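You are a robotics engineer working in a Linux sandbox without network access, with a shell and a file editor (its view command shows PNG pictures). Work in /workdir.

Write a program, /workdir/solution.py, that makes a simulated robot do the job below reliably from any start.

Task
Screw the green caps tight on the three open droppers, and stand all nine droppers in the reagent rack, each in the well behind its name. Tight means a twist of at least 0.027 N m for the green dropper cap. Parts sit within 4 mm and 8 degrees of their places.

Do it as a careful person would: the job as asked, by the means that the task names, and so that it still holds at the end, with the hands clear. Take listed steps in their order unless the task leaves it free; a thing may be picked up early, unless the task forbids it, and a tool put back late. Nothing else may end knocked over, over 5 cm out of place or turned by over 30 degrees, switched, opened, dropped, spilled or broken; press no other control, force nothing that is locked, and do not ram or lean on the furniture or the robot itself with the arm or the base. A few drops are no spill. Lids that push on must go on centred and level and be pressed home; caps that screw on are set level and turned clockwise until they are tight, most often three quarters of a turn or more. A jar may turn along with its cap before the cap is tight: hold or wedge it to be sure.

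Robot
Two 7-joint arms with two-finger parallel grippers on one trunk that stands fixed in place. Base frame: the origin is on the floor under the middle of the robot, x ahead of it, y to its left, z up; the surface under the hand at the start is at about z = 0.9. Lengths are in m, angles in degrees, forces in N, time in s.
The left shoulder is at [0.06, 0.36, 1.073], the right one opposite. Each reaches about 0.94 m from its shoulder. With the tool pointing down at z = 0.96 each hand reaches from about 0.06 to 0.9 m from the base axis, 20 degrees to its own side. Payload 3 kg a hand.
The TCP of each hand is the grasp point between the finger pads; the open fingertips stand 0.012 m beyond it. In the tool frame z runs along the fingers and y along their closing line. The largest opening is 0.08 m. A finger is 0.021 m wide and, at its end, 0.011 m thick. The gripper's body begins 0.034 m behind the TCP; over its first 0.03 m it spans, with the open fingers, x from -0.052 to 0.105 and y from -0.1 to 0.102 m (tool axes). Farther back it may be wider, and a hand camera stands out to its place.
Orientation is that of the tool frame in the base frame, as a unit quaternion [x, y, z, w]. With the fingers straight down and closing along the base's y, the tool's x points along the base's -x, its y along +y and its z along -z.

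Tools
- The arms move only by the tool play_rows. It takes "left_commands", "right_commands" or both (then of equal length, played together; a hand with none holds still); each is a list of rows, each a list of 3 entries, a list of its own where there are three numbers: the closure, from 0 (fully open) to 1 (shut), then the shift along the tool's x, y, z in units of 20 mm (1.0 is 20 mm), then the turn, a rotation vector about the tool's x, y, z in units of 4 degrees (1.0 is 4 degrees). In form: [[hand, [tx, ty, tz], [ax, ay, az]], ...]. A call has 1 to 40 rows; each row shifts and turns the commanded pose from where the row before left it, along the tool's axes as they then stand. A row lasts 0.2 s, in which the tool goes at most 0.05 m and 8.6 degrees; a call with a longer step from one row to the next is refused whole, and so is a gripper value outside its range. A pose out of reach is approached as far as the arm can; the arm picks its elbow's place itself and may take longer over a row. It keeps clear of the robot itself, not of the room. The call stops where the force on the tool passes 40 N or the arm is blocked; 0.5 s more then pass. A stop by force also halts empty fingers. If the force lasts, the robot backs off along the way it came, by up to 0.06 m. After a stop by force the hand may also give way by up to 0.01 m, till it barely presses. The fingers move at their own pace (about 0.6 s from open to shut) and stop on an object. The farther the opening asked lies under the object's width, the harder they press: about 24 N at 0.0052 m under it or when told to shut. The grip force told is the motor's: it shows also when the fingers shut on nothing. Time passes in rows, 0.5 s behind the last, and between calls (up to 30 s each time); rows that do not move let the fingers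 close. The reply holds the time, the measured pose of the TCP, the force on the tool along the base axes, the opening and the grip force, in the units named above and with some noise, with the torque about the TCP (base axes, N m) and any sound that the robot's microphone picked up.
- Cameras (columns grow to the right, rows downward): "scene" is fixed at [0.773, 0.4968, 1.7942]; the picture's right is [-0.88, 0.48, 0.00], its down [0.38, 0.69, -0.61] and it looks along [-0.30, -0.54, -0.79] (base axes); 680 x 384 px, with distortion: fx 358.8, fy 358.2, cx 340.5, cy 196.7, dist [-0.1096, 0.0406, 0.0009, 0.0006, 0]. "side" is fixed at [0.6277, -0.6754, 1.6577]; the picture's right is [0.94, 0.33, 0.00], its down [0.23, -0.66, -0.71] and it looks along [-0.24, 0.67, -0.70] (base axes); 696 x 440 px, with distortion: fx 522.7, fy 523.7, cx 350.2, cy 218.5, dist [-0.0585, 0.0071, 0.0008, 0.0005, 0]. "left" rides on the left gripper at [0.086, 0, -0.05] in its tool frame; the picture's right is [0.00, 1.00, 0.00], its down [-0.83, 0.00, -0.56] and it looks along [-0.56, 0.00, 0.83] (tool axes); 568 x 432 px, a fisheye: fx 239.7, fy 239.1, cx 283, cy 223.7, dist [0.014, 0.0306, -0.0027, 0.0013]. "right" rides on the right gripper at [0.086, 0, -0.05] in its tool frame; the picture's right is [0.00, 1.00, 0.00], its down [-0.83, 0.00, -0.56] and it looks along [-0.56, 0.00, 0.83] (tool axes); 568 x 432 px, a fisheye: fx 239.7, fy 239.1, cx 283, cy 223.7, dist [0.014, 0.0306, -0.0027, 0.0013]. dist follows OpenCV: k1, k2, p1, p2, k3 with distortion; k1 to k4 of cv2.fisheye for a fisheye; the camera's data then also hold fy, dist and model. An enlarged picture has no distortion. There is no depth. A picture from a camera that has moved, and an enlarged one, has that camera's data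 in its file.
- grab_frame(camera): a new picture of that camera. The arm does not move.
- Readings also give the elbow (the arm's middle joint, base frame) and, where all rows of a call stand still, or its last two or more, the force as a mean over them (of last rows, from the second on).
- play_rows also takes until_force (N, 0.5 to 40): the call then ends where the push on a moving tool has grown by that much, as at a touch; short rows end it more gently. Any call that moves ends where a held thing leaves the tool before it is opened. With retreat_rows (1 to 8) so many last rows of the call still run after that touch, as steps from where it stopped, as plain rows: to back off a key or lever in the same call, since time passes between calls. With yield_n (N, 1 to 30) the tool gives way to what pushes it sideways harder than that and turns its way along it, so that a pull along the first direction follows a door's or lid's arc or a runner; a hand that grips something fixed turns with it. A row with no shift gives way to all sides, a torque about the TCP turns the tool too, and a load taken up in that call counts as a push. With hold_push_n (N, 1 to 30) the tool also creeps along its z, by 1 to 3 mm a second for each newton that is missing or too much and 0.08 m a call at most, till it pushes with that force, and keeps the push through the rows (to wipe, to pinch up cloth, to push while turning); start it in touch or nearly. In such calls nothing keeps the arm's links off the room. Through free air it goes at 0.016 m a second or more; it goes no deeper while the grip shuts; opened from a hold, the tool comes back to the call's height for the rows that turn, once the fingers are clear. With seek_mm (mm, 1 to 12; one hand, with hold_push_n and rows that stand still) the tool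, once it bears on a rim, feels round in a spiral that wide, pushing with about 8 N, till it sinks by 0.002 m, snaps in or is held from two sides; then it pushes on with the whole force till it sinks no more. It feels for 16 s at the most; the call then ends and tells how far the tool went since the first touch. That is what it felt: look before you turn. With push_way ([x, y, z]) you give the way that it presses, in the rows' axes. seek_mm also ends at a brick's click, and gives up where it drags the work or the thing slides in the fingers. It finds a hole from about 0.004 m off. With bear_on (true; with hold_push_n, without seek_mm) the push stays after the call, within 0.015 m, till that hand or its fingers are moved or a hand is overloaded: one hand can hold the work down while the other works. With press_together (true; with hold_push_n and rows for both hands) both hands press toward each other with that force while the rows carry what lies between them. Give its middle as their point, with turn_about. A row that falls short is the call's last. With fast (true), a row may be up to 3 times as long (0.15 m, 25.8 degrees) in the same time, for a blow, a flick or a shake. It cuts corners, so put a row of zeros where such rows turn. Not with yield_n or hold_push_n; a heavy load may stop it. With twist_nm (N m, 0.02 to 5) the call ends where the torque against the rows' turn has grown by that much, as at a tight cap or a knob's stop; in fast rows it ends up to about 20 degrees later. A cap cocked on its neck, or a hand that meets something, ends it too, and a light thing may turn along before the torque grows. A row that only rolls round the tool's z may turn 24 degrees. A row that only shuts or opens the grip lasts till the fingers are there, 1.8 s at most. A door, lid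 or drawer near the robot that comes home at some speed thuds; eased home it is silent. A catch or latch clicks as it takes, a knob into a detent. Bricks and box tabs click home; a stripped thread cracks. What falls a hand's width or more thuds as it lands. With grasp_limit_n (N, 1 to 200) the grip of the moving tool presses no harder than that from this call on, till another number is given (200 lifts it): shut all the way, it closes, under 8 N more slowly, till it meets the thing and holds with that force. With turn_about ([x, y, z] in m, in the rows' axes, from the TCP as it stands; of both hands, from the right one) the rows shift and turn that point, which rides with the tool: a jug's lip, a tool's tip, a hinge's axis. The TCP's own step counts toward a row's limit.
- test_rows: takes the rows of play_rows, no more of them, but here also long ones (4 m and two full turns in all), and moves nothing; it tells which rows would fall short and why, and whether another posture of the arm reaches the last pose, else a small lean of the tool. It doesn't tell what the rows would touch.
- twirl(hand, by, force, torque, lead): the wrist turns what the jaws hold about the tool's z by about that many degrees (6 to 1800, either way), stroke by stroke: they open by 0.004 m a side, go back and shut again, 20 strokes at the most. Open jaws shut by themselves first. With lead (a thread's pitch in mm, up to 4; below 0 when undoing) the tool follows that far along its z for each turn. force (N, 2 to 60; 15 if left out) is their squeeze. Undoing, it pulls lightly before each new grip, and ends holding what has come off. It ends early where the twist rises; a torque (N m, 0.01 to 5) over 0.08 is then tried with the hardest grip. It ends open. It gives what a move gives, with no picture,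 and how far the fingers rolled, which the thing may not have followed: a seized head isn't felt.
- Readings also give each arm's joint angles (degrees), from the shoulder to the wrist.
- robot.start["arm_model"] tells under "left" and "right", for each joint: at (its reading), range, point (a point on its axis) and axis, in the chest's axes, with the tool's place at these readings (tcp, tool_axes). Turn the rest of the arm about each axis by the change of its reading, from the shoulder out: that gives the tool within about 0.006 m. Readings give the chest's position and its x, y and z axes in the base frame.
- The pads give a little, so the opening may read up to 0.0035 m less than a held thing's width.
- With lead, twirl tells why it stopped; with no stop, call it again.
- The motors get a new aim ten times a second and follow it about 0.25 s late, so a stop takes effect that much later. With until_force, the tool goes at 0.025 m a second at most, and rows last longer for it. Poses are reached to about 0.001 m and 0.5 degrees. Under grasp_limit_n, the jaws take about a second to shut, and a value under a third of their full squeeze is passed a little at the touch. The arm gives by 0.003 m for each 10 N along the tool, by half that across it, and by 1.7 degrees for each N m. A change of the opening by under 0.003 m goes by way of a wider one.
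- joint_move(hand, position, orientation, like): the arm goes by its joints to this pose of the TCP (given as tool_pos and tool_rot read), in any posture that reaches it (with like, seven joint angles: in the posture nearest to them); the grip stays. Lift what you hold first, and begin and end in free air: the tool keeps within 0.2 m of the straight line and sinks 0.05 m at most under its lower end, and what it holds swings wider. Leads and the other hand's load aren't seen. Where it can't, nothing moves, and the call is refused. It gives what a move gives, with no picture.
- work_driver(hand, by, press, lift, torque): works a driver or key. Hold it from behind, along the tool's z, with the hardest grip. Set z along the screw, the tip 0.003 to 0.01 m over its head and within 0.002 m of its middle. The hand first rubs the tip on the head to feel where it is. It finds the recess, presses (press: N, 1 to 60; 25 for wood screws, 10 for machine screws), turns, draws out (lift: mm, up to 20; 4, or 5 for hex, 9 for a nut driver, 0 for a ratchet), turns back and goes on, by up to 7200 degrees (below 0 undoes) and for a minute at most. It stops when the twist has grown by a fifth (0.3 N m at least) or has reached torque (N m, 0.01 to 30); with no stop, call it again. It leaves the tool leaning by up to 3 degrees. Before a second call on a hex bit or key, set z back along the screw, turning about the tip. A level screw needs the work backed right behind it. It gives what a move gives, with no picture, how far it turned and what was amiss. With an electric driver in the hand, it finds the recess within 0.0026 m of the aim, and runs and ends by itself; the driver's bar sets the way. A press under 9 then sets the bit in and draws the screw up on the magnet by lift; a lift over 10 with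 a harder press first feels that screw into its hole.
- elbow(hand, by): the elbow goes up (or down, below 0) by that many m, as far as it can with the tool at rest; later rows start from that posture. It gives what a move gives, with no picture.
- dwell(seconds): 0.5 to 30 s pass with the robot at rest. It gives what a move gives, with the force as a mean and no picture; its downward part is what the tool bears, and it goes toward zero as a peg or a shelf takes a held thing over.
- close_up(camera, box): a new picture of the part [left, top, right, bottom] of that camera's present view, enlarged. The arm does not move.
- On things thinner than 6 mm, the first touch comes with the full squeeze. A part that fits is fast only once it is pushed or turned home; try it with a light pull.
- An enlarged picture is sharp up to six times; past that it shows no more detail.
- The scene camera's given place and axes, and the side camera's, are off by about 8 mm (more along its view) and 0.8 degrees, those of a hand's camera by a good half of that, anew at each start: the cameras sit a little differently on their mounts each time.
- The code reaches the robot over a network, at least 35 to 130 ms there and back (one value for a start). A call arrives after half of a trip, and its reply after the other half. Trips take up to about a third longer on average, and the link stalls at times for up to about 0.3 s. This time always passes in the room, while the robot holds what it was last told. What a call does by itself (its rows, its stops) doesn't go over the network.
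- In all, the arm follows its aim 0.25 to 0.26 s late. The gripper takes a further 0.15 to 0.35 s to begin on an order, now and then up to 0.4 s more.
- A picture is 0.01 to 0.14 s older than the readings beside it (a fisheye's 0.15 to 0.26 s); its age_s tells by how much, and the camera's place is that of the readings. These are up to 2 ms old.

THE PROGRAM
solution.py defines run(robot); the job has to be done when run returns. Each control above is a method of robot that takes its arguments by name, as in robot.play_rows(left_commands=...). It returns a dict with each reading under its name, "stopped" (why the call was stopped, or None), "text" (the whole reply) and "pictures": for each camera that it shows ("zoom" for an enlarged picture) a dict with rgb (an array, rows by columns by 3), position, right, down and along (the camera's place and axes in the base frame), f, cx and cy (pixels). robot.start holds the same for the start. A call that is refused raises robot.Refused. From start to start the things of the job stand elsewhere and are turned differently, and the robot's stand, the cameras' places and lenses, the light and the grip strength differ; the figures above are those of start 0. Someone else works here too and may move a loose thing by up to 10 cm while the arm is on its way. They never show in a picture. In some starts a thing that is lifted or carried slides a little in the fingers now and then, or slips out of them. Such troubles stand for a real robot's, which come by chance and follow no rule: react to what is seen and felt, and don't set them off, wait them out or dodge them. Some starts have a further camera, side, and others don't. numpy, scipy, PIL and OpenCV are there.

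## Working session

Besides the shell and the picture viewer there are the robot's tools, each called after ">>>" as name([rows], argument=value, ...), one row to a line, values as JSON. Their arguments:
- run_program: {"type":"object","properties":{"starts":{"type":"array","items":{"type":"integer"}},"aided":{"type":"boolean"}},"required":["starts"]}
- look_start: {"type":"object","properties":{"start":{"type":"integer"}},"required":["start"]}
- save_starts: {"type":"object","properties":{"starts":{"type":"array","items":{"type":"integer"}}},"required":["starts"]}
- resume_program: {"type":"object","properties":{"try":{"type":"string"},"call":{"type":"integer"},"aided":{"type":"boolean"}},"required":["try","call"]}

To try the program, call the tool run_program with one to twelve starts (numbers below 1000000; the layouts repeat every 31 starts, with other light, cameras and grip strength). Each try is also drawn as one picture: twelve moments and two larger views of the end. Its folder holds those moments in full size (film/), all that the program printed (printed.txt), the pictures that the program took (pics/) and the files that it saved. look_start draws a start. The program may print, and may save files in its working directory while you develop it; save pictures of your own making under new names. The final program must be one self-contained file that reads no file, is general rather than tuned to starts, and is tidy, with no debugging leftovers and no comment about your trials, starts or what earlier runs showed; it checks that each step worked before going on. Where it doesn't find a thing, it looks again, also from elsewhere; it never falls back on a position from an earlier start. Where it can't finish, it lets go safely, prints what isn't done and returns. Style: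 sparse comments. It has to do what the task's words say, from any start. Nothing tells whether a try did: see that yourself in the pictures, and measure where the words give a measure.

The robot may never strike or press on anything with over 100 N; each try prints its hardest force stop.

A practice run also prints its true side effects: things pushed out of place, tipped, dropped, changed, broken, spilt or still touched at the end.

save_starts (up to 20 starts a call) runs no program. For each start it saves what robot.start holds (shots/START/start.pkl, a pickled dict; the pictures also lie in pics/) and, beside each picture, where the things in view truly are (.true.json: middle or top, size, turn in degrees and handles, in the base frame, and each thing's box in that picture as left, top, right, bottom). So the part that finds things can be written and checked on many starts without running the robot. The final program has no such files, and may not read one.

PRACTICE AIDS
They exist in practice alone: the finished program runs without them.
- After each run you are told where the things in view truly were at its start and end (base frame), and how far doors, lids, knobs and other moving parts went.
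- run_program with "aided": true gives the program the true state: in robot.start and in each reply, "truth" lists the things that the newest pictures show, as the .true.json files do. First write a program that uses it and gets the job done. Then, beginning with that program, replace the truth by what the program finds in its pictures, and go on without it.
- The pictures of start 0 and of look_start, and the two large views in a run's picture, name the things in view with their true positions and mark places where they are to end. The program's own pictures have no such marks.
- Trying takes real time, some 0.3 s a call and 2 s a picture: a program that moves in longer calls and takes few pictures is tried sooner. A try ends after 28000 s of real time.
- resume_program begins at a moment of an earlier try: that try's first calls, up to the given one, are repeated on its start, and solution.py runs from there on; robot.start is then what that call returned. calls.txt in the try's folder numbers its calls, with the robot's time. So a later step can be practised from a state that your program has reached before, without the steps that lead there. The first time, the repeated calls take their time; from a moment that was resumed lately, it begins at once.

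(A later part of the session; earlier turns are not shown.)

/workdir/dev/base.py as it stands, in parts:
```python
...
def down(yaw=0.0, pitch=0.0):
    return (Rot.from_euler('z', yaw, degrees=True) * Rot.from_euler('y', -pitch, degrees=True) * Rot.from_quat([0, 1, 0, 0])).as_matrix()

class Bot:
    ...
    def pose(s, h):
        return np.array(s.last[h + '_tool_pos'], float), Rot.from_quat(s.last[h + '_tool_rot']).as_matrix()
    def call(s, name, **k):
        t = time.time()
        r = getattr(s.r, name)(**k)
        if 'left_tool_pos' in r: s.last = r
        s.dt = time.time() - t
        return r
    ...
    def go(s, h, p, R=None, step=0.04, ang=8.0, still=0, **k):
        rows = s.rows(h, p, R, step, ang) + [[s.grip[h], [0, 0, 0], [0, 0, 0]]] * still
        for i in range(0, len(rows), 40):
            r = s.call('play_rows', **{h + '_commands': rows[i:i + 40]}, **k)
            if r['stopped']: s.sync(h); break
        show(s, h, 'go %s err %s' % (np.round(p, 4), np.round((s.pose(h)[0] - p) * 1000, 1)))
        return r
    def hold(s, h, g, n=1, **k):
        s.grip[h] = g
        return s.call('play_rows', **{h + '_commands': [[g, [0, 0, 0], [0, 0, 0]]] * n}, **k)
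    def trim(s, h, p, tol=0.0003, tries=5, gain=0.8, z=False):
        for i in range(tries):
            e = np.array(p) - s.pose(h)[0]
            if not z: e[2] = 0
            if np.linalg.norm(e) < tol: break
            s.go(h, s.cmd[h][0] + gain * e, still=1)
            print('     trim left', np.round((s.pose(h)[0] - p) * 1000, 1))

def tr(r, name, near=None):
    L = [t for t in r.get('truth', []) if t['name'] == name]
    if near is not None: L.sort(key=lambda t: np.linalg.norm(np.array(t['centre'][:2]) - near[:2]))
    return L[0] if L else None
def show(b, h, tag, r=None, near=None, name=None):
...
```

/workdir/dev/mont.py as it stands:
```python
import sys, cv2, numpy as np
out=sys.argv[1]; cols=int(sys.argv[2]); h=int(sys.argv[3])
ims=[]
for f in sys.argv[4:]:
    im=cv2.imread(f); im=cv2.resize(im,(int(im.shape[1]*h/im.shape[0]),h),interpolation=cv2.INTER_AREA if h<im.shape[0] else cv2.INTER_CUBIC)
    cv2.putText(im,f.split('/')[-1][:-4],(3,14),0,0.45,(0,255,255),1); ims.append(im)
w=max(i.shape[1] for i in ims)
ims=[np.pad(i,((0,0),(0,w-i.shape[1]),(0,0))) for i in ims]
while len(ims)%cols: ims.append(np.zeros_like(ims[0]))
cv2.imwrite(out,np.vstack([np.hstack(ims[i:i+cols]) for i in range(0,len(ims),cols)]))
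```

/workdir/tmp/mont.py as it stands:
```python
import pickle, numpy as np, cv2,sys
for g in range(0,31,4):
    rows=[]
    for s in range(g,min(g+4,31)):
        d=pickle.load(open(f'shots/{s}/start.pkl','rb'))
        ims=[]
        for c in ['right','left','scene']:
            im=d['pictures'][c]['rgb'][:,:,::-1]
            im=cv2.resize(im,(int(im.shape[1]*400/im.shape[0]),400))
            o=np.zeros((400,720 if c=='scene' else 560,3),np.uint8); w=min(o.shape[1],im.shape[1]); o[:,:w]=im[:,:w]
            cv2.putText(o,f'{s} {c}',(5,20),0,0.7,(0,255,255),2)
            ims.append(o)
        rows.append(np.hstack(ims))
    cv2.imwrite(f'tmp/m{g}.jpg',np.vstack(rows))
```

View /workdir/tmp/a.jpg

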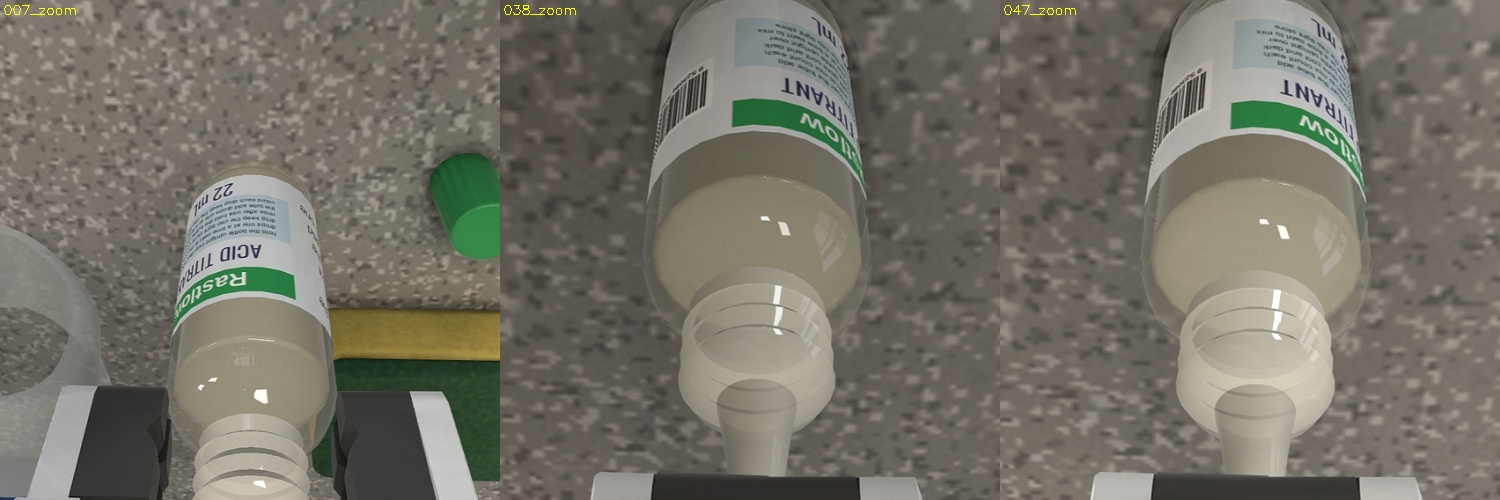

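```bash
cd /workdir; cat > dev/e3.py <<'E'
def caps(b, r=None): print('   caps', [(t['centre'], t['tilt']) for t in (r or b.last)['truth'] if t['name'].startswith('green')])
def run(robot):
    b = Bot(robot); h = 'left'
    c = np.array([0.784, 0.197]); d = np.array([0.778, 0.026]); name = 'acid titrant dropper'
    w = np.array([0.42, 0.12])
    b.grip[h] = 0.55
    b.go(h, [*d, 1.01], down(0)); caps(b); b.go(h, [*d, 0.970], still=1); b.trim(h, [*d, 0.97], 0.0007)
    b.hold(h, 1.0); show(b, h, 'grip', near=d, name=name); caps(b)
    b.go(h, [0.77, 0.03, 1.0]); b.go(h, [0.70, 0.08, 1.07]); caps(b)
    b.go(h, [*w, 1.07]); b.go(h, [*w, 0.975]); b.go(h, [*w, 0.965], until_force=3); show(b, h, 'set', near=w, name=name)
    b.hold(h, 0.7)
    b.go(h, b.cmd[h][0], down(90), ang=8.5); b.hold(h, 1.0); show(b, h, 'set', near=w, name=name)
    w1 = b.pose(h)[0][:2]
    b.hold(h, 0.55); caps(b)
    b.go(h, [*w, 1.06]); b.go(h, [*c, 1.03], down(0)); caps(b, b.call('grab_frame', camera='left'))
    c = np.array(tr(b.call('grab_frame', camera='left'), 'green dropper cap', c)['centre'][:2])
    b.go(h, [*c, 0.95], still=1); b.trim(h, [*c, 0], 0.001); b.go(h, b.cmd[h][0] - [0, 0, 0.029], still=1)
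    b.hold(h, 1.0); b.hold(h, 0.6); b.go(h, b.cmd[h][0], down(90), still=1); b.hold(h, 1.0); show(b, h, 'cap', near=c, name=name)
    zc = b.pose(h)[0][2] - 0.9
    b.go(h, [*c, 1.03]); b.go(h, [*w1, 1.03]); b.trim(h, [*w1, 0], 0.001); b.go(h, [*b.cmd[h][0][:2], 0.9 + 0.072 + zc], still=1)
    b.trim(h, [*w1, 0])
    b.call('close_up', camera='left', box=[240, 200, 330, 310])
    b.go(h, b.cmd[h][0] - [0, 0, 0.02], step=0.002, until_force=3); show(b, h, 'touch', near=w, name=name)
    b.call('close_up', camera='left', box=[240, 200, 330, 310])
    b.go('right', [0.42, -0.22, 1.10], down(90, 30))
    b.call('grab_frame', camera='right')
    b.call('close_up', camera='right', box=[180, 200, 380, 400])
E
cat dev/base.py dev/e3.py > solution.py; sed -i 's/np.round((s.pose(h)\[0\] - p) \* 1000, 1))$/np.round((s.pose(h)[0] - p) * 1000, 1)[:2])/' dev/base.py; cat dev/base.py dev/e3.py > solution.py
```

```text
(no output)
```

>>> run_program(starts=[0], aided=true)

```text
start 0: the program ran to its end; ended at 54 s after 43 calls; force stops 0; side effects: dropper thiosulfate cap is still touched; picture: runs/007_start0/film.png
truly, at the start (base frame, m): thiosulfate dropper middle [0.659, 0.276, 0.941], turned -76.0 degrees; alkalinity dye dropper middle [0.652, 0.18, 0.941], turned -70.0 degrees; acid titrant dropper middle [0.778, 0.026, 0.94], turned -51.0 degrees; dpd buffer dropper middle [0.547, -0.194, 0.94], turned 129.0 degrees; dpd dye dropper middle [0.608, -0.095, 0.94], turned -114.0 degrees; phenol red dropper middle [0.685, -0.147, 0.94], turned -87.0 degrees; calcium buffer dropper middle [0.642, 0.015, 0.94], turned -106.0 degrees; calcium dye dropper middle [0.652, -0.035, 0.94], turned -81.0 degrees; edta titrant dropper middle [0.68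, -0.209, 0.94], turned -70.0 degrees; green dropper cap middle [0.784, 0.197, 0.913], turned -106.0 degrees; green dropper cap middle [0.731, 0.109, 0.913], turned -113.0 degrees; green dropper cap middle [0.809, 0.095, 0.913], turned -72.0 degrees; yellow dropper cap middle [0.547, -0.194, 0.971], turned 129.0 degrees; photometer vial middle [0.54, -0.27, 0.936], turned -90.0 degrees; yellow dropper cap middle [0.608, -0.095, 0.971], turned -114.0 degrees; photometer vial middle [0.53, -0.34, 0.936], turned -90.0 degrees
truly, at the end (base frame, m): thiosulfate dropper middle [0.659, 0.276, 0.941], turned -76.0 degrees; alkalinity dye dropper middle [0.652, 0.18, 0.941], turned -70.0 degrees; acid titrant dropper middle [0.42, 0.121, 0.94], turned -51.0 degrees; dpd buffer dropper middle [0.547, -0.194, 0.94], turned 129.0 degrees; dpd dye dropper middle [0.608, -0.095, 0.94], turned -114.0 degrees; phenol red dropper middle [0.685, -0.147, 0.94], turned -87.0 degrees; calcium buffer dropper middle [0.642, 0.015, 0.94], turned -106.0 degrees; calcium dye dropper middle [0.652, -0.035, 0.94], turned -81.0 degrees; edta titrant dropper middle [0.68, -0.209, 0.94], turned -70.0 degrees; green dropper cap middle [0.42, 0.122, 0.982], turned -109.0 degrees; green dropper cap middle [0.731, 0.109, 0.913], turned -113.0 degrees; green dropper cap middle [0.809, 0.095, 0.913], turned -72.0 degrees; yellow dropper cap middle [0.547, -0.194, 0.971], turned 129.0 degrees; reagent rack middle [0.368, -0.26, 0.915], turned -90.0 degrees; paper towel middle [0.595, 0.18, 0.9]; chlorine comparator middle [0.528, -0.046, 0.947], turned -96.0 degrees
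 t 39.7 dt 2.5 p [0.7835, 0.1967, 1.0283] yaw 90.0 lean [-0.1  0.1] F [0.3, 0.7, -0.9] T [0.0, 0.0, 0.01] w 0.0208 
go [0.4193 0.1211 1.03  ] err [-2.9  0.4 -2.8]: t 42.3 dt 5.1 p [0.4164, 0.1215, 1.0272] yaw 90.0 lean [0.  0.2] F [0.2, -0.5, -0.6] T [-0.02, 0.0, 0.0] w 0.0208 
go [0.4216 0.1208 1.03  ] err [-2.8  0.5 -1.8]: t 43.2 dt 1.6 p [0.4188, 0.1213, 1.0282] yaw 90.0 lean [0.  0.2] F [-0.2, -0.1, 0.1] T [0.0, 0.02, 0.0] w 0.0208 
     trim left [-0.5  0.2]
go [0.4216 0.1208 0.9916] err [-2.8  1.7  0.8]: t 44.2 dt 1.7 p [0.4188, 0.1225, 0.9924] yaw 90.0 lean [0.  0.2] F [0.7, -0.1, 0.0] T [0.02, -0.02, -0.01] w 0.0207 
go [0.422  0.1197 0.9916] err [-1.9  0.   0. ]: t 45.2 dt 1.6 p [0.4201, 0.1197, 0.9916] yaw 90.0 lean [0.  0.2] F [-0.2, -0.6, 0.4] T [0.03, 0.0, 0.0] w 0.0207 
     trim left [ 0.8 -1.4]
go [0.4214 0.1208 0.9916] err [-1.7  0.5  0.1]: t 46.2 dt 3.1 p [0.4197, 0.1213, 0.9917] yaw 90.0 lean [0.  0.2] F [-1.1, -0.1, 0.0] T [-0.02, -0.01, 0.02] w 0.0207 
     trim left [0.4 0.2]
go [0.4211 0.1206 0.9916] err [-1.4 -0.2 -0.4]: t 47.1 dt 2.3 p [0.4197, 0.1204, 0.9912] yaw 90.0 lean [0.  0.2] F [0.0, -0.4, -0.1] T [0.0, -0.03, -0.01] w 0.0207 
     trim left [ 0.4 -0.7]
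go [0.4207 0.1212 0.9916] err [-1.  -0.8 -0.3]: t 48.1 dt 1.6 p [0.4197, 0.1204, 0.9913] yaw 90.0 lean [0.  0.2] F [0.2, -0.1, 0.0] T [-0.01, -0.01, -0.06] w 0.0207 
     trim left [ 0.4 -0.7]
go [0.4204 0.1217 0.9916] err [-1.5 -0.8 -0.4]: t 49.1 dt 1.5 p [0.4189, 0.1209, 0.9912] yaw 90.0 lean [0.  0.2] F [-0.2, -0.4, 0.3] T [-0.04, 0.0, 0.0] w 0.0207 
     trim left [-0.4 -0.2]
go [0.4204 0.1217 0.9716] err [-0.9  0.2 16. ]: t 50.6 dt 2.6 p [0.4195, 0.1219, 0.9876] yaw 90.0 lean [0.  0.2] F [-0.4, -0.2, -0.4] T [0.02, -0.03, 0.01] w 0.0207 ["stopped in row 4 (left hand): the force on the tool changed by as much as was asked; the commanded pose now lies on the row's line, as far along as the tool got"]
touch: t 50.6 dt 2.6 p [0.4195, 0.1219, 0.9876] yaw 90.0 lean [0.  0.2] F [-0.4, -0.2, -0.4] T [0.02, -0.03, 0.01] w 0.0207 ["stopped in row 4 (left hand): the force on the tool changed by as much as was asked; the commanded pose now lies on the row's line, as far along as the tool got"]
       ('green dro', [0.42, 0.122, 0.982], -109.0, 0, [0.968, 0.995]) ('acid titr', [0.42, 0.121, 0.94], -51.0, 0, [0.9, 0.981])
go [ 0.42 -0.22  1.1 ] err [-0.1  1.3 -1.3]: t 53.7 dt 6.4 p [0.4199, -0.2187, 1.0987] yaw 90.1 lean [ 0.2 28.6] F [0.4, 0.2, -0.3] T [0.0, -0.04, -0.01] w 0.0799
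```

```bash
cd /workdir; d=$(ls -d runs/* | tail -1); cat $d/printed.txt | cut -c1-200; tail -7 $d/calls.txt; python3 dev/mont.py tmp/a.jpg 3 450 $(ls $d/pics/*.png | grep -v 000_)
```

```text
go [0.778 0.026 1.01 ] err [-2.7  0.7  0.9]: t 2.5 dt 2.3 p [0.7753, 0.0267, 1.0109] yaw -0.0 lean [0.1 0. ] F [-0.8, 1.1, 0.7] T [-0.02, 0.0, -0.02] w 0.0366 
   caps [([0.784, 0.197, 0.913], 0), ([0.731, 0.109, 0.913], 0), ([0.809, 0.095, 0.913], 0)]
go [0.778 0.026 0.97 ] err [-1.5  1.7  0.1]: t 3.7 dt 1.3 p [0.7765, 0.0277, 0.9701] yaw -0.0 lean [0. 0.] F [0.2, 0.8, 0.2] T [-0.02, 0.02, 0.02] w 0.0366 
go [0.7792 0.0246 0.97  ] err [-1.3  0.4  0.6]: t 4.7 dt 1.1 p [0.7779, 0.025, 0.9706] yaw -0.0 lean [0. 0.] F [0.1, -0.7, -0.3] T [0.0, -0.05, -0.03] w 0.0366 
     trim left [-0.1 -1. ]
go [0.7793 0.0254 0.97  ] err [-0.5  1.   0.9]: t 5.7 dt 0.9 p [0.7788, 0.0264, 0.9709] yaw -0.0 lean [0. 0.] F [-0.3, -0.1, -0.2] T [-0.01, 0.01, -0.01] w 0.0366 
     trim left [0.8 0.4]
go [0.7786 0.0251 0.97  ] err [-0.2  0.1 -0.4]: t 6.6 dt 1.9 p [0.7784, 0.0252, 0.9696] yaw -0.0 lean [0. 0.] F [0.9, 0.1, -1.0] T [-0.01, -0.01, -0.02] w 0.0366 
     trim left [ 0.4 -0.8]
go [0.7783 0.0258 0.97  ] err [-1.   0.2 -0.1]: t 7.6 dt 0.8 p [0.7773, 0.026, 0.9699] yaw -0.0 lean [0. 0.] F [-0.4, 0.2, 0.5] T [0.03, -0.02, 0.0] w 0.0366 
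     trim left [-0.7  0. ]
go [0.7789 0.0258 0.97  ] err [-0.9 -0.7  0.9]: t 8.6 dt 0.9 p [0.778, 0.0251, 0.9709] yaw -0.0 lean [0. 0.] F [-0.5, -0.1, -0.2] T [-0.04, -0.02, 0.0] w 0.0366 
     trim left [ 0.  -0.9]
grip: t 9.8 dt 1.3 p [0.7781, 0.0251, 0.9708] yaw -0.0 lean [0. 0.] F [-0.2, 0.1, 1.3] T [0.01, 0.01, -0.01] w 0.0122 
       ('green dro', [0.809, 0.095, 0.913], -72.0, 0, [0.9, 0.927]) ('acid titr', [0.779, 0.026, 0.941], -51.0, 1, [0.9, 0.981])
   caps [([0.784, 0.197, 0.913], 0), ([0.731, 0.109, 0.913], 0), ([0.809, 0.095, 0.913], 0)]
go [0.77 0.03 1.  ] err [-1.4 -0.2  1.6]: t 10.6 dt 1.4 p [0.7686, 0.0298, 1.0016] yaw -0.0 lean [0. 0.] F [0.0, 0.1, 0.6] T [0.02, -0.01, 0.0] w 0.0122 
go [0.7  0.08 1.07] err [-0.1  0.8  2.6]: t 12.0 dt 1.9 p [0.6999, 0.0808, 1.0726] yaw -0.0 lean [0. 0.] F [-0.3, 0.0, 0.2] T [0.04, -0.05, 0.01] w 0.0122 
   caps [([0.784, 0.197, 0.913], 0), ([0.731, 0.109, 0.913], 0), ([0.809, 0.095, 0.913], 0)]
go [0.42 0.12 1.07] err [ 0.5  1.9 -3.1]: t 14.9 dt 4.6 p [0.4205, 0.1219, 1.0669] yaw -0.0 lean [0. 0.] F [0.2, -0.6, -0.2] T [0.0, 0.01, 0.0] w 0.0122 
go [0.42  0.12  0.975] err [ 1.  -0.5  1.2]: t 16.1 dt 1.8 p [0.421, 0.1195, 0.9762] yaw -0.0 lean [0.1 0. ] F [0.7, 0.9, 0.2] T [-0.01, 0.02, 0.0] w 0.0122 
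go [0.42  0.12  0.965] err [0.6 0.  5.7]: t 17.2 dt 1.7 p [0.4206, 0.12, 0.9707] yaw -0.0 lean [0. 0.] F [-0.9, -0.3, 0.5] T [0.03, 0.04, -0.02] w 0.0122 ["stopped in row 1 (left hand): the force on t
set: t 17.2 dt 1.7 p [0.4206, 0.12, 0.9707] yaw -0.0 lean [0. 0.] F [-0.9, -0.3, 0.5] T [0.03, 0.04, -0.02] w 0.0122 ["stopped in row 1 (left hand): the force on the tool changed by as much as was ask
       ('green dro', [0.731, 0.109, 0.913], -113.0, 0, [0.9, 0.927]) ('acid titr', [0.421, 0.12, 0.941], -51.0, 1, [0.9, 0.981])
go [0.4206 0.12   0.9707] err [-1.6  1.1 -1.6]: t 21.9 dt 2.7 p [0.419, 0.1211, 0.9691] yaw 90.0 lean [-0.1  0.2] F [1.0, -0.4, 0.8] T [-0.02, -0.03, 0.02] w 0.0244 
set: t 23.1 dt 1.4 p [0.4193, 0.1211, 0.9689] yaw 89.8 lean [-0.1  0.2] F [0.4, -0.1, 0.4] T [-0.04, -0.03, -0.01] w 0.0119 
       ('green dro', [0.731, 0.109, 0.913], -113.0, 0, [0.9, 0.927]) ('acid titr', [0.419, 0.121, 0.941], -51.0, 1, [0.9, 0.981])
   caps [([0.784, 0.197, 0.913], 0), ([0.731, 0.109, 0.913], 0), ([0.809, 0.095, 0.913], 0)]
go [0.42 0.12 1.06] err [-0.4  2.  -1.4]: t 25.3 dt 1.3 p [0.4196, 0.122, 1.0586] yaw 90.0 lean [0.  0.2] F [0.1, -0.3, -0.3] T [-0.01, 0.02, -0.01] w 0.0359 
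go [0.784 0.197 1.03 ] err [-1.4 -1.3 -0.9]: t 28.3 dt 2.7 p [0.7826, 0.1957, 1.0291] yaw -0.5 lean [-0.  -0.1] F [-0.6, 0.0, 0.5] T [0.02, -0.03, 0.01] w 0.0359 
   caps [([0.784, 0.197, 0.913], 0), ([0.731, 0.109, 0.913], 0), ([0.809, 0.095, 0.913], 0)]
go [0.784 0.197 0.95 ] err [-1.  -0.2 -0.3]: t 29.8 dt 1.2 p [0.783, 0.1968, 0.9497] yaw -0.1 lean [ 0.1 -0. ] F [0.4, 0.7, -0.1] T [-0.01, -0.03, -0.01] w 0.0359 
go [0.7848 0.1972 0.95  ] err [-0.7  0.4 -0.1]: t 30.8 dt 0.9 p [0.7841, 0.1976, 0.9499] yaw -0.1 lean [ 0.2 -0.1] F [0.3, -0.8, 0.3] T [-0.01, 0.01, -0.01] w 0.0359 
     trim left [0.1 0.6]
go [0.7848 0.1972 0.921 ] err [-1.9  0.1 -0.5]: t 31.8 dt 1.2 p [0.7829, 0.1973, 0.9205] yaw -0.1 lean [ 0.1 -0. ] F [0.1, 0.0, -0.4] T [-0.01, -0.01, -0.01] w 0.0359 
go [0.7848 0.1972 0.921 ] err [-1.4 -0.6 -1.4]: t 37.3 dt 4.2 p [0.7834, 0.1966, 0.9196] yaw 90.0 lean [0.  0.2] F [0.4, -0.3, 0.2] T [-0.01, -0.06, -0.04] w 0.032 
cap: t 38.5 dt 2.1 p [0.7834, 0.1966, 0.9196] yaw 90.0 lean [0.  0.2] F [-0.6, 0.0, 0.9] T [-0.01, 0.01, -0.02] w 0.0208 
       ('green dro', [0.784, 0.197, 0.914], -106.0, 0, [0.9, 0.927]) ('acid titr', [0.42, 0.121, 0.94], -51.0, 0, [0.9, 0.981])
go [0.784 0.197 1.03 ] err [-0.5 -0.3 -1.7]: t 39.7 dt 2.5 p [0.7835, 0.1967, 1.0283] yaw 90.0 lean [-0.1  0.1] F [0.3, 0.7, -0.9] T [0.0, 0.0, 0.01] w 0.0208 
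go [0.4193 0.1211 1.03  ] err [-2.9  0.4 -2.8]: t 42.3 dt 5.1 p [0.4164, 0.1215, 1.0272] yaw 90.0 lean [0.  0.2] F [0.2, -0.5, -0.6] T [-0.02, 0.0, 0.0] w 0.0208 
go [0.4216 0.1208 1.03  ] err [-2.8  0.5 -1.8]: t 43.2 dt 1.6 p [0.4188, 0.1213, 1.0282] yaw 90.0 lean [0.  0.2] F [-0.2, -0.1, 0.1] T [0.0, 0.02, 0.0] w 0.0208 
     trim left [-0.5  0.2]
go [0.4216 0.1208 0.9916] err [-2.8  1.7  0.8]: t 44.2 dt 1.7 p [0.4188, 0.1225, 0.9924] yaw 90.0 lean [0.  0.2] F [0.7, -0.1, 0.0] T [0.02, -0.02, -0.01] w 0.0207 
go [0.422  0.1197 0.9916] err [-1.9  0.   0. ]: t 45.2 dt 1.6 p [0.4201, 0.1197, 0.9916] yaw 90.0 lean [0.  0.2] F [-0.2, -0.6, 0.4] T [0.03, 0.0, 0.0] w 0.0207 
     trim left [ 0.8 -1.4]
go [0.4214 0.1208 0.9916] err [-1.7  0.5  0.1]: t 46.2 dt 3.1 p [0.4197, 0.1213, 0.9917] yaw 90.0 lean [0.  0.2] F [-1.1, -0.1, 0.0] T [-0.02, -0.01, 0.02] w 0.0207 
     trim left [0.4 0.2]
go [0.4211 0.1206 0.9916] err [-1.4 -0.2 -0.4]: t 47.1 dt 2.3 p [0.4197, 0.1204, 0.9912] yaw 90.0 lean [0.  0.2] F [0.0, -0.4, -0.1] T [0.0, -0.03, -0.01] w 0.0207 
     trim left [ 0.4 -0.7]
go [0.4207 0.1212 0.9916] err [-1.  -0.8 -0.3]: t 48.1 dt 1.6 p [0.4197, 0.1204, 0.9913] yaw 90.0 lean [0.  0.2] F [0.2, -0.1, 0.0] T [-0.01, -0.01, -0.06] w 0.0207 
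     trim left [ 0.4 -0.7]
go [0.4204 0.1217 0.9916] err [-1.5 -0.8 -0.4]: t 49.1 dt 1.5 p [0.4189, 0.1209, 0.9912] yaw 90.0 lean [0.  0.2] F [-0.2, -0.4, 0.3] T [-0.04, 0.0, 0.0] w 0.0207 
     trim left [-0.4 -0.2]
go [0.4204 0.1217 0.9716] err [-0.9  0.2 16. ]: t 50.6 dt 2.6 p [0.4195, 0.1219, 0.9876] yaw 90.0 lean [0.  0.2] F [-0.4, -0.2, -0.4] T [0.02, -0.03, 0.01] w 0.0207 ["stopped in row 4 (left hand): the
touch: t 50.6 dt 2.6 p [0.4195, 0.1219, 0.9876] yaw 90.0 lean [0.  0.2] F [-0.4, -0.2, -0.4] T [0.02, -0.03, 0.01] w 0.0207 ["stopped in row 4 (left hand): the force on the tool changed by as much as 
       ('green dro', [0.42, 0.122, 0.982], -109.0, 0, [0.968, 0.995]) ('acid titr', [0.42, 0.121, 0.94], -51.0, 0, [0.9, 0.981])
go [ 0.42 -0.22  1.1 ] err [-0.1  1.3 -1.3]: t 53.7 dt 6.4 p [0.4199, -0.2187, 1.0987] yaw 90.1 lean [ 0.2 28.6] F [0.4, 0.2, -0.3] T [0.0, -0.04, -0.01] w 0.0799 
37 49.1 s play_rows
38 49.2 s close_up
39 50.6 s play_rows
40 50.7 s close_up
41 53.7 s play_rows
42 53.8 s grab_frame
43 53.9 s close_up
```

View /workdir/tmp/a.jpg

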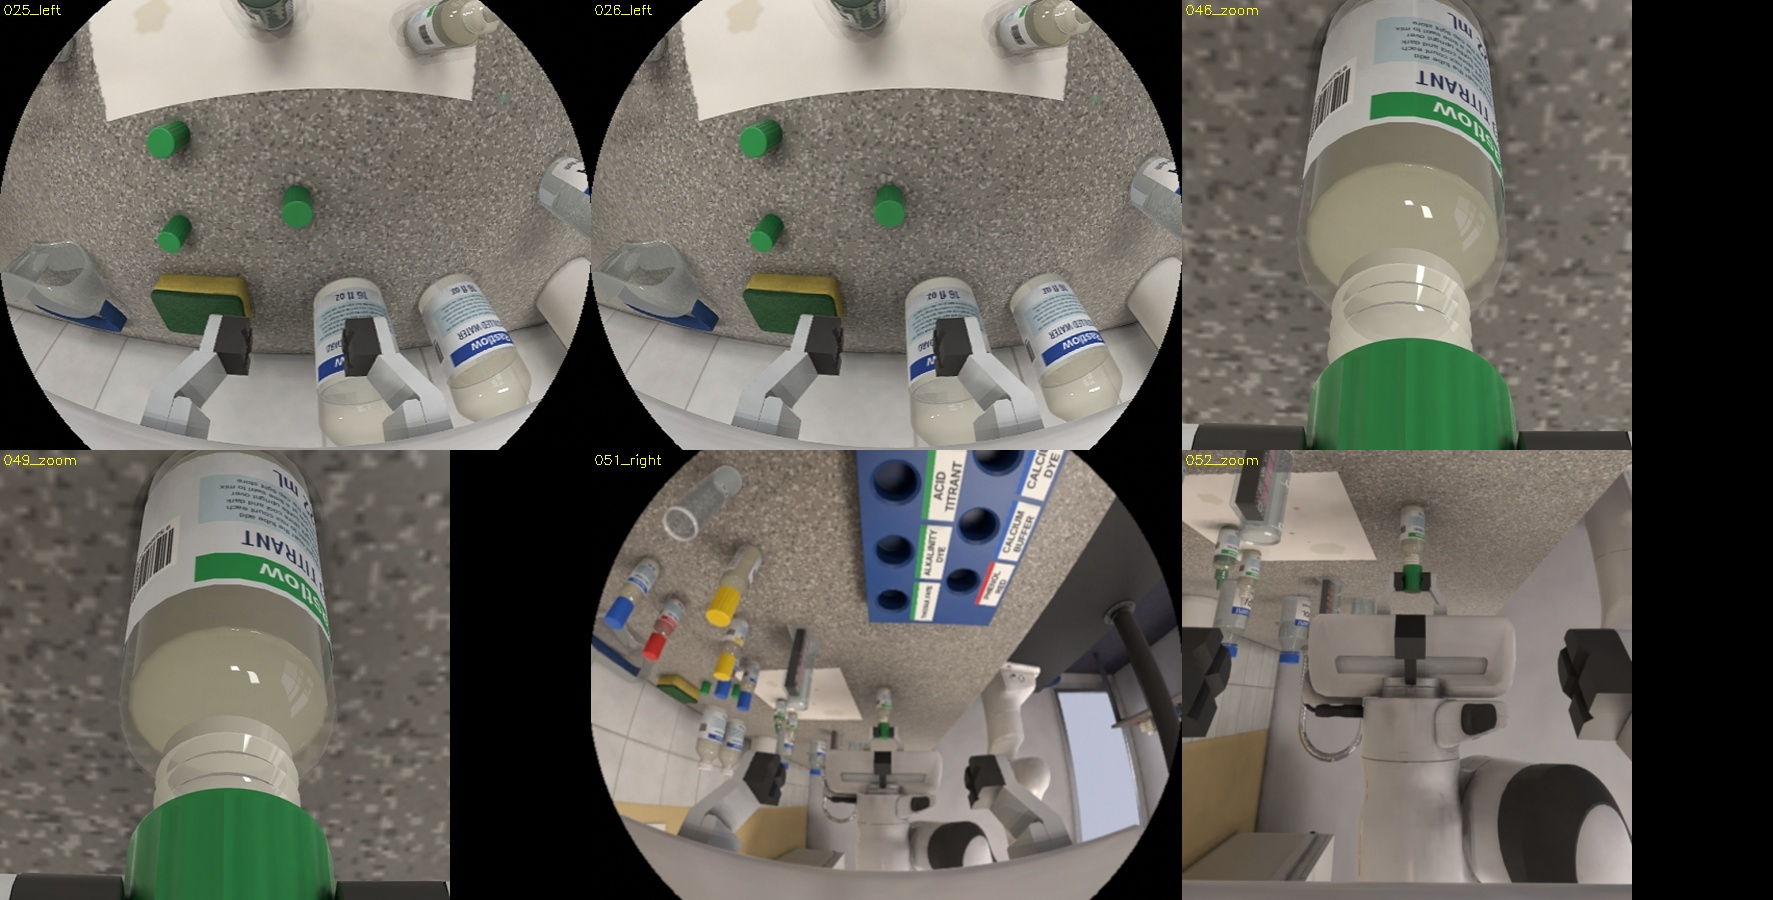

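```bash
cd /workdir; cat > dev/e4.py <<'E'
def run(robot):
    b = Bot(robot); h = 'left'; name = 'acid titrant dropper'; w = np.array([0.42, 0.12])
    p0, R = b.pose(h); R = down(90)
    for dx, dy in ((0, -0.8), (0, -1.5), (0.7, -0.8), (-0.7, -0.8), (0, -2.2), (0.7, -1.5), (-0.7, -1.5), (0, 0.7), (0.8, 0)):
        t = p0 + np.array([dx, dy, 2.5]) / 1000
        b.go(h, [*b.cmd[h][0][:2], t[2]], R, step=0.005)
        b.go(h, t, R, step=0.0005, until_force=10)
        b.go(h, t - [0, 0, 0.016], step=0.002, until_force=2.5); show(b, h, 'touch %s' % np.round((b.pose(h)[0] - p0) * 1000, 1), near=w, name=name)
        if b.pose(h)[0][2] < p0[2] - 0.002:
            b.call('close_up', camera='left', box=[240, 200, 330, 310]); break
E
cat dev/base.py dev/e4.py > solution.py
```

```text
(no output)
```

>>> resume_program(try="runs/007_start0", call=39, aided=true)

```text
start 0: the program ran to its end; ended at 82 s after 27 calls; force stops 0; side effects: dropper thiosulfate cap is still touched; picture: runs/008_start0/film.png
truly, at the start (base frame, m): thiosulfate dropper middle [0.659, 0.276, 0.941], turned -76.0 degrees; alkalinity dye dropper middle [0.652, 0.18, 0.941], turned -70.0 degrees; acid titrant dropper middle [0.778, 0.026, 0.94], turned -51.0 degrees; dpd buffer dropper middle [0.547, -0.194, 0.94], turned 129.0 degrees; dpd dye dropper middle [0.608, -0.095, 0.94], turned -114.0 degrees; phenol red dropper middle [0.685, -0.147, 0.94], turned -87.0 degrees; calcium buffer dropper middle [0.642, 0.015, 0.94], turned -106.0 degrees; calcium dye dropper middle [0.652, -0.035, 0.94], turned -81.0 degrees; edta titrant dropper middle [0.68, -0.209, 0.94], turned -70.0 degrees; green dropper cap middle [0.784, 0.197, 0.913], turned -106.0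 degrees; green dropper cap middle [0.731, 0.109, 0.913], turned -113.0 degrees; green dropper cap middle [0.809, 0.095, 0.913], turned -72.0 degrees; yellow dropper cap middle [0.547, -0.194, 0.971], turned 129.0 degrees; photometer vial middle [0.54, -0.27, 0.936], turned -90.0 degrees; yellow dropper cap middle [0.608, -0.095, 0.971], turned -114.0 degrees; photometer vial middle [0.53, -0.34, 0.936], turned -90.0 degrees
truly, at the end (base frame, m): thiosulfate dropper middle [0.659, 0.276, 0.941], turned -76.0 degrees; alkalinity dye dropper middle [0.652, 0.18, 0.941], turned -70.0 degrees; acid titrant dropper middle [0.42, 0.121, 0.941], turned -51.0 degrees; dpd buffer dropper middle [0.547, -0.194, 0.94], turned 129.0 degrees; dpd dye dropper middle [0.608, -0.095, 0.94], turned -114.0 degrees; phenol red dropper middle [0.685, -0.147, 0.94], turned -87.0 degrees; calcium buffer dropper middle [0.642, 0.015, 0.94], turned -106.0 degrees; calcium dye dropper middle [0.652, -0.035, 0.94], turned -81.0 degrees; edta titrant dropper middle [0.68, -0.209, 0.94], turned -70.0 degrees; green dropper cap middle [0.42, 0.122, 0.975], turned -109.0 degrees; green dropper cap middle [0.731, 0.109, 0.913], turned -113.0 degrees; green dropper cap middle [0.809, 0.095, 0.913], turned -72.0 degrees; paper towel middle [0.595, 0.18, 0.9]; chlorine comparator middle [0.528, -0.046, 0.947], turned -96.0 degrees; blue dropper cap middle [0.642, 0.015, 0.971], turned -106.0 degrees; yellow dropper cap middle [0.547, -0.194, 0.971], turned 129.0 degrees
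02, 0.04, 0.02] w 0.0203 ["stopped in row 3 (left hand): the force on the tool changed by as much as was asked; the commanded pose now lies on the row's line, as far along as the tool got"]
       ('green dro', [0.419, 0.12, 0.975], -109.0, 0, [0.961, 0.988]) ('acid titr', [0.418, 0.12, 0.941], -51.0, 1, [0.9, 0.981])
go [0.4185 0.1195 0.9834] err [ 0.5  0.8 -0.5]: t 76.0 dt 1.8 p [0.419, 0.1203, 0.9829] yaw 90.1 lean [0.2 0. ] F [0.4, 0.6, -1.1] T [-0.01, 0.01, -0.01] w 0.0203 
go [0.4194 0.1219 0.9834] err [ 0.9  0.6 -0.9]: t 77.8 dt 2.1 p [0.4203, 0.1225, 0.9825] yaw 90.1 lean [0.2 0. ] F [-0.9, 0.2, -0.6] T [0.03, 0.0, 0.02] w 0.0203 
go [0.4194 0.1219 0.9674] err [ 0.9  0.3 13.2]: t 79.0 dt 1.6 p [0.4203, 0.1222, 0.9806] yaw 90.1 lean [0.2 0. ] F [-0.8, -0.3, -0.2] T [0.0, -0.02, 0.02] w 0.0203 ["stopped in row 3 (left hand): the force on the tool changed by as much as was asked; the commanded pose now lies on the row's line, as far along as the tool got"]
touch [ 0.9  1.  -0.3]: t 79.0 dt 1.6 p [0.4203, 0.1222, 0.9806] yaw 90.1 lean [0.2 0. ] F [-0.8, -0.3, -0.2] T [0.0, -0.02, 0.02] w 0.0203 ["stopped in row 3 (left hand): the force on the tool changed by as much as was asked; the commanded pose now lies on the row's line, as far along as the tool got"]
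       ('green dro', [0.42, 0.123, 0.974], -109.0, 0, [0.961, 0.988]) ('acid titr', [0.42, 0.123, 0.941], -51.0, 0, [0.9, 0.981])
go [0.4203 0.1222 0.9834] err [-0.5  0.3 -0.2]: t 79.8 dt 1.1 p [0.4198, 0.1225, 0.9832] yaw 90.0 lean [-0.1 -0.4] F [-0.2, -0.5, 0.6] T [0.02, 0.01, 0.0] w 0.0203 
go [0.4202 0.1212 0.9834] err [-1.   0.9 -0.2]: t 81.0 dt 1.6 p [0.4192, 0.1221, 0.9832] yaw 90.2 lean [-0.1 -0.4] F [-0.6, 0.5, 0.0] T [0.0, 0.01, 0.03] w 0.0203 
go [0.4202 0.1212 0.9674] err [ 0.3 -0.2 13.4]: t 82.1 dt 2.4 p [0.4205, 0.121, 0.9808] yaw 90.2 lean [ 0.1 -0.4] F [-0.1, 0.1, 0.5] T [0.0, 0.0, -0.03] w 0.0203 ["stopped in row 3 (left hand): the force on the tool changed by as much as was asked; the commanded pose now lies on the row's line, as far along as the tool got"]
touch [ 1.1 -0.2 -0.1]: t 82.1 dt 2.4 p [0.4205, 0.121, 0.9808] yaw 90.2 lean [ 0.1 -0.4] F [-0.1, 0.1, 0.5] T [0.0, 0.0, -0.03] w 0.0203 ["stopped in row 3 (left hand): the force on the tool changed by as much as was asked; the commanded pose now lies on the row's line, as far along as the tool got"]
       ('green dro', [0.42, 0.122, 0.975], -109.0, 0, [0.961, 0.988]) ('acid titr', [0.42, 0.121, 0.941], -51.0, 0, [0.9, 0.981])
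```

```bash
cd /workdir; d=$(ls -d runs/* | tail -1); echo $d; cat $d/printed.txt | cut -c1-170; tail -3 $d/calls.txt
```

```text
runs/008_start0
go [0.4194 0.1212 0.9834] err [1.1 0.8 0.7]: t 52.8 dt 1.1 p [0.4205, 0.122, 0.9841] yaw 90.0 lean [-0.1  0.1] F [0.4, 0.4, -0.3] T [0.01, 0.0, 0.01] w 0.0203 
go [0.4194 0.1204 0.9834] err [ 0.3  0.6 -0.7]: t 53.8 dt 1.3 p [0.4197, 0.121, 0.9827] yaw 90.0 lean [-0.2  0.2] F [0.1, -1.2, -0.9] T [0.02, 0.01, 0.02] w 0.0203 
go [0.4194 0.1204 0.9674] err [ 0.2  0.4 13.4]: t 55.0 dt 1.6 p [0.4196, 0.1208, 0.9808] yaw 90.2 lean [-0.2  0.2] F [-0.3, 0.1, 0.1] T [0.0, 0.01, -0.01] w 0.0203 ["stop
touch [ 0.2 -0.4 -0.1]: t 55.0 dt 1.6 p [0.4196, 0.1208, 0.9808] yaw 90.2 lean [-0.2  0.2] F [-0.3, 0.1, 0.1] T [0.0, 0.01, -0.01] w 0.0203 ["stopped in row 3 (left hand)
       ('green dro', [0.42, 0.122, 0.975], -109.0, 0, [0.961, 0.988]) ('acid titr', [0.419, 0.122, 0.941], -51.0, 0, [0.9, 0.981])
go [0.4196 0.1208 0.9834] err [-0.1 -0.2  0.1]: t 55.7 dt 1.1 p [0.4195, 0.1206, 0.9835] yaw 89.5 lean [ 0.2 -0. ] F [-0.2, -0.1, -0.7] T [0.0, -0.01, 0.0] w 0.0203 
go [0.4194 0.1197 0.9834] err [-0.6 -0.2  0.2]: t 56.9 dt 1.5 p [0.4188, 0.1195, 0.9836] yaw 89.5 lean [ 0.2 -0. ] F [0.1, -0.1, -0.1] T [0.01, -0.03, 0.0] w 0.0203 
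go [0.4194 0.1197 0.9674] err [-0.9 -1.  13.3]: t 58.2 dt 1.7 p [0.4185, 0.1187, 0.9807] yaw 89.6 lean [ 0.2 -0. ] F [-0.9, -0.4, 0.2] T [-0.03, -0.02, -0.03] w 0.0203 ["
touch [-0.9 -2.5 -0.2]: t 58.2 dt 1.7 p [0.4185, 0.1187, 0.9807] yaw 89.6 lean [ 0.2 -0. ] F [-0.9, -0.4, 0.2] T [-0.03, -0.02, -0.03] w 0.0203 ["stopped in row 3 (left h
       ('green dro', [0.419, 0.119, 0.974], -110.0, 0, [0.961, 0.988]) ('acid titr', [0.419, 0.119, 0.94], -51.0, 0, [0.9, 0.981])
go [0.4185 0.1187 0.9834] err [-0.4  0.9 -0.2]: t 59.0 dt 1.9 p [0.4181, 0.1196, 0.9832] yaw 90.0 lean [-0.1 -0.4] F [-0.2, -0.2, -0.4] T [0.03, -0.02, -0.07] w 0.0203 
go [0.4201 0.1204 0.9834] err [ 0.4  1.  -0.7]: t 60.5 dt 1.9 p [0.4205, 0.1214, 0.9827] yaw 90.1 lean [-0.1 -0.4] F [-0.1, 0.4, -0.7] T [0.0, 0.01, 0.01] w 0.0203 
go [0.4201 0.1204 0.9674] err [ 0.5  0.9 13.2]: t 61.8 dt 1.7 p [0.4206, 0.1213, 0.9806] yaw 90.1 lean [-0.1 -0.4] F [0.1, -0.9, 0.2] T [0.07, -0.01, 0.01] w 0.0203 ["sto
touch [ 1.2  0.1 -0.3]: t 61.8 dt 1.7 p [0.4206, 0.1213, 0.9806] yaw 90.1 lean [-0.1 -0.4] F [0.1, -0.9, 0.2] T [0.07, -0.01, 0.01] w 0.0203 ["stopped in row 3 (left hand
       ('green dro', [0.421, 0.122, 0.975], -109.0, 0, [0.961, 0.988]) ('acid titr', [0.42, 0.121, 0.941], -51.0, 0, [0.9, 0.981])
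go [0.4206 0.1213 0.9834] err [-0.2 -0.1 -1.1]: t 62.6 dt 1.1 p [0.4204, 0.1212, 0.9823] yaw 90.2 lean [-0.2  0.2] F [0.4, 0.1, -0.4] T [-0.02, 0.03, -0.02] w 0.0203 
go [0.4187 0.1204 0.9834] err [ 0.  -0.7 -0.8]: t 64.2 dt 1.9 p [0.4187, 0.1197, 0.9826] yaw 90.2 lean [-0.2  0.2] F [0.4, 0.0, -0.8] T [0.02, 0.01, -0.01] w 0.0203 
go [0.4187 0.1204 0.9674] err [-0.5 -1.  13.2]: t 65.5 dt 2.3 p [0.4182, 0.1194, 0.9806] yaw 90.2 lean [-0.2  0.2] F [0.6, 1.0, 0.8] T [-0.03, -0.01, 0.01] w 0.0203 ["sto
touch [-1.2 -1.8 -0.3]: t 65.5 dt 2.3 p [0.4182, 0.1194, 0.9806] yaw 90.2 lean [-0.2  0.2] F [0.6, 1.0, 0.8] T [-0.03, -0.01, 0.01] w 0.0203 ["stopped in row 4 (left hand
       ('green dro', [0.418, 0.12, 0.975], -109.0, 0, [0.961, 0.988]) ('acid titr', [0.418, 0.12, 0.941], -51.0, 0, [0.9, 0.981])
go [0.4182 0.1194 0.9834] err [ 0.   0.  -0.7]: t 66.3 dt 1.0 p [0.4182, 0.1194, 0.9827] yaw 90.1 lean [0.2 0. ] F [-0.4, 0.2, 0.8] T [0.02, 0.02, -0.02] w 0.0203 
go [0.4194 0.119  0.9834] err [ 0.1  0.8 -1. ]: t 67.4 dt 1.4 p [0.4195, 0.1198, 0.9824] yaw 90.1 lean [0.2 0. ] F [0.0, -0.4, 0.3] T [0.01, 0.01, -0.02] w 0.0203 
go [0.4194 0.119  0.9674] err [-0.1  0.8 13.2]: t 68.6 dt 1.5 p [0.4193, 0.1198, 0.9806] yaw 90.1 lean [0.2 0. ] F [0.8, 0.5, -0.2] T [0.03, 0.03, -0.01] w 0.0203 ["stopp
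touch [-0.1 -1.4 -0.3]: t 68.6 dt 1.5 p [0.4193, 0.1198, 0.9806] yaw 90.1 lean [0.2 0. ] F [0.8, 0.5, -0.2] T [0.03, 0.03, -0.01] w 0.0203 ["stopped in row 3 (left hand):
       ('green dro', [0.419, 0.121, 0.974], -109.0, 0, [0.961, 0.988]) ('acid titr', [0.419, 0.121, 0.94], -51.0, 0, [0.9, 0.981])
go [0.4193 0.1198 0.9834] err [-0.1  0.1 -0.7]: t 69.4 dt 1.1 p [0.4192, 0.1199, 0.9827] yaw 89.5 lean [ 0.2 -0. ] F [-0.4, -0.1, -1.2] T [0.0, 0.01, 0.0] w 0.0203 
go [0.4201 0.1197 0.9834] err [ 0.2 -0.3  1.3]: t 70.4 dt 2.1 p [0.4203, 0.1194, 0.9847] yaw 89.7 lean [ 0.2 -0. ] F [-0.2, 0.1, -0.9] T [0.01, 0.01, 0.01] w 0.0203 
go [0.4201 0.1197 0.9674] err [ 0.1 -0.3 13.3]: t 71.7 dt 1.7 p [0.4202, 0.1194, 0.9807] yaw 89.7 lean [ 0.2 -0. ] F [-0.5, -0.6, 0.0] T [0.01, 0.0, -0.02] w 0.0203 ["sto
touch [ 0.8 -1.8 -0.2]: t 71.7 dt 1.7 p [0.4202, 0.1194, 0.9807] yaw 89.7 lean [ 0.2 -0. ] F [-0.5, -0.6, 0.0] T [0.01, 0.0, -0.02] w 0.0203 ["stopped in row 4 (left hand
       ('green dro', [0.42, 0.12, 0.975], -110.0, 0, [0.961, 0.988]) ('acid titr', [0.42, 0.12, 0.941], -51.0, 0, [0.9, 0.981])
go [0.4202 0.1194 0.9834] err [0.3 0.  0.4]: t 72.5 dt 1.1 p [0.4205, 0.1194, 0.9838] yaw 90.2 lean [-0.2  0.2] F [0.0, 0.0, 0.3] T [-0.01, 0.0, 0.02] w 0.0203 
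go [0.4187 0.1197 0.9834] err [ 0.6 -0.7  0. ]: t 73.9 dt 1.7 p [0.4193, 0.119, 0.9834] yaw 90.2 lean [-0.2  0.3] F [0.8, 1.3, -1.1] T [0.01, 0.0, 0.01] w 0.0203 
go [0.4187 0.1197 0.9674] err [-0.2 -0.2 13.4]: t 75.2 dt 1.8 p [0.4185, 0.1195, 0.9808] yaw 90.2 lean [-0.3  0.3] F [-0.1, -0.1, 1.0] T [0.02, 0.04, 0.02] w 0.0203 ["sto
touch [-0.9 -1.7 -0.1]: t 75.2 dt 1.8 p [0.4185, 0.1195, 0.9808] yaw 90.2 lean [-0.3  0.3] F [-0.1, -0.1, 1.0] T [0.02, 0.04, 0.02] w 0.0203 ["stopped in row 3 (left hand
       ('green dro', [0.419, 0.12, 0.975], -109.0, 0, [0.961, 0.988]) ('acid titr', [0.418, 0.12, 0.941], -51.0, 1, [0.9, 0.981])
go [0.4185 0.1195 0.9834] err [ 0.5  0.8 -0.5]: t 76.0 dt 1.8 p [0.419, 0.1203, 0.9829] yaw 90.1 lean [0.2 0. ] F [0.4, 0.6, -1.1] T [-0.01, 0.01, -0.01] w 0.0203 
go [0.4194 0.1219 0.9834] err [ 0.9  0.6 -0.9]: t 77.8 dt 2.1 p [0.4203, 0.1225, 0.9825] yaw 90.1 lean [0.2 0. ] F [-0.9, 0.2, -0.6] T [0.03, 0.0, 0.02] w 0.0203 
go [0.4194 0.1219 0.9674] err [ 0.9  0.3 13.2]: t 79.0 dt 1.6 p [0.4203, 0.1222, 0.9806] yaw 90.1 lean [0.2 0. ] F [-0.8, -0.3, -0.2] T [0.0, -0.02, 0.02] w 0.0203 ["stop
touch [ 0.9  1.  -0.3]: t 79.0 dt 1.6 p [0.4203, 0.1222, 0.9806] yaw 90.1 lean [0.2 0. ] F [-0.8, -0.3, -0.2] T [0.0, -0.02, 0.02] w 0.0203 ["stopped in row 3 (left hand)
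       ('green dro', [0.42, 0.123, 0.974], -109.0, 0, [0.961, 0.988]) ('acid titr', [0.42, 0.123, 0.941], -51.0, 0, [0.9, 0.981])
go [0.4203 0.1222 0.9834] err [-0.5  0.3 -0.2]: t 79.8 dt 1.1 p [0.4198, 0.1225, 0.9832] yaw 90.0 lean [-0.1 -0.4] F [-0.2, -0.5, 0.6] T [0.02, 0.01, 0.0] w 0.0203 
go [0.4202 0.1212 0.9834] err [-1.   0.9 -0.2]: t 81.0 dt 1.6 p [0.4192, 0.1221, 0.9832] yaw 90.2 lean [-0.1 -0.4] F [-0.6, 0.5, 0.0] T [0.0, 0.01, 0.03] w 0.0203 
go [0.4202 0.1212 0.9674] err [ 0.3 -0.2 13.4]: t 82.1 dt 2.4 p [0.4205, 0.121, 0.9808] yaw 90.2 lean [ 0.1 -0.4] F [-0.1, 0.1, 0.5] T [0.0, 0.0, -0.03] w 0.0203 ["stoppe
touch [ 1.1 -0.2 -0.1]: t 82.1 dt 2.4 p [0.4205, 0.121, 0.9808] yaw 90.2 lean [ 0.1 -0.4] F [-0.1, 0.1, 0.5] T [0.0, 0.0, -0.03] w 0.0203 ["stopped in row 3 (left hand): 
       ('green dro', [0.42, 0.122, 0.975], -109.0, 0, [0.961, 0.988]) ('acid titr', [0.42, 0.121, 0.941], -51.0, 0, [0.9, 0.981])
64 79.8 s play_rows
65 81.0 s play_rows
66 82.1 s play_rows
```

```bash
cd /workdir; cat > dev/e4.py <<'E'
def run(robot):
    b = Bot(robot); h = 'left'; name = 'acid titrant dropper'; w = np.array([0.42, 0.12])
    Z = [1.0, [0, 0, 0], [0, 0, 0]]
    b.call('dwell', seconds=3); show(b, h, 'rest', near=w, name=name)
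    b.call('play_rows', left_commands=[Z] * 8, hold_push_n=12); show(b, h, 'push', near=w, name=name)
    for i in range(10):
        r = b.call('play_rows', left_commands=[[1.0, [0, 0, 0], [0, 0, 1.875]]] * 4 + [Z] * 5, hold_push_n=12)
        show(b, h, 'turn%d' % i, near=w, name=name)
    b.call('close_up', camera='left', box=[240, 200, 330, 310])
E
cat dev/base.py dev/e4.py > solution.py
```

```text
(no output)
```

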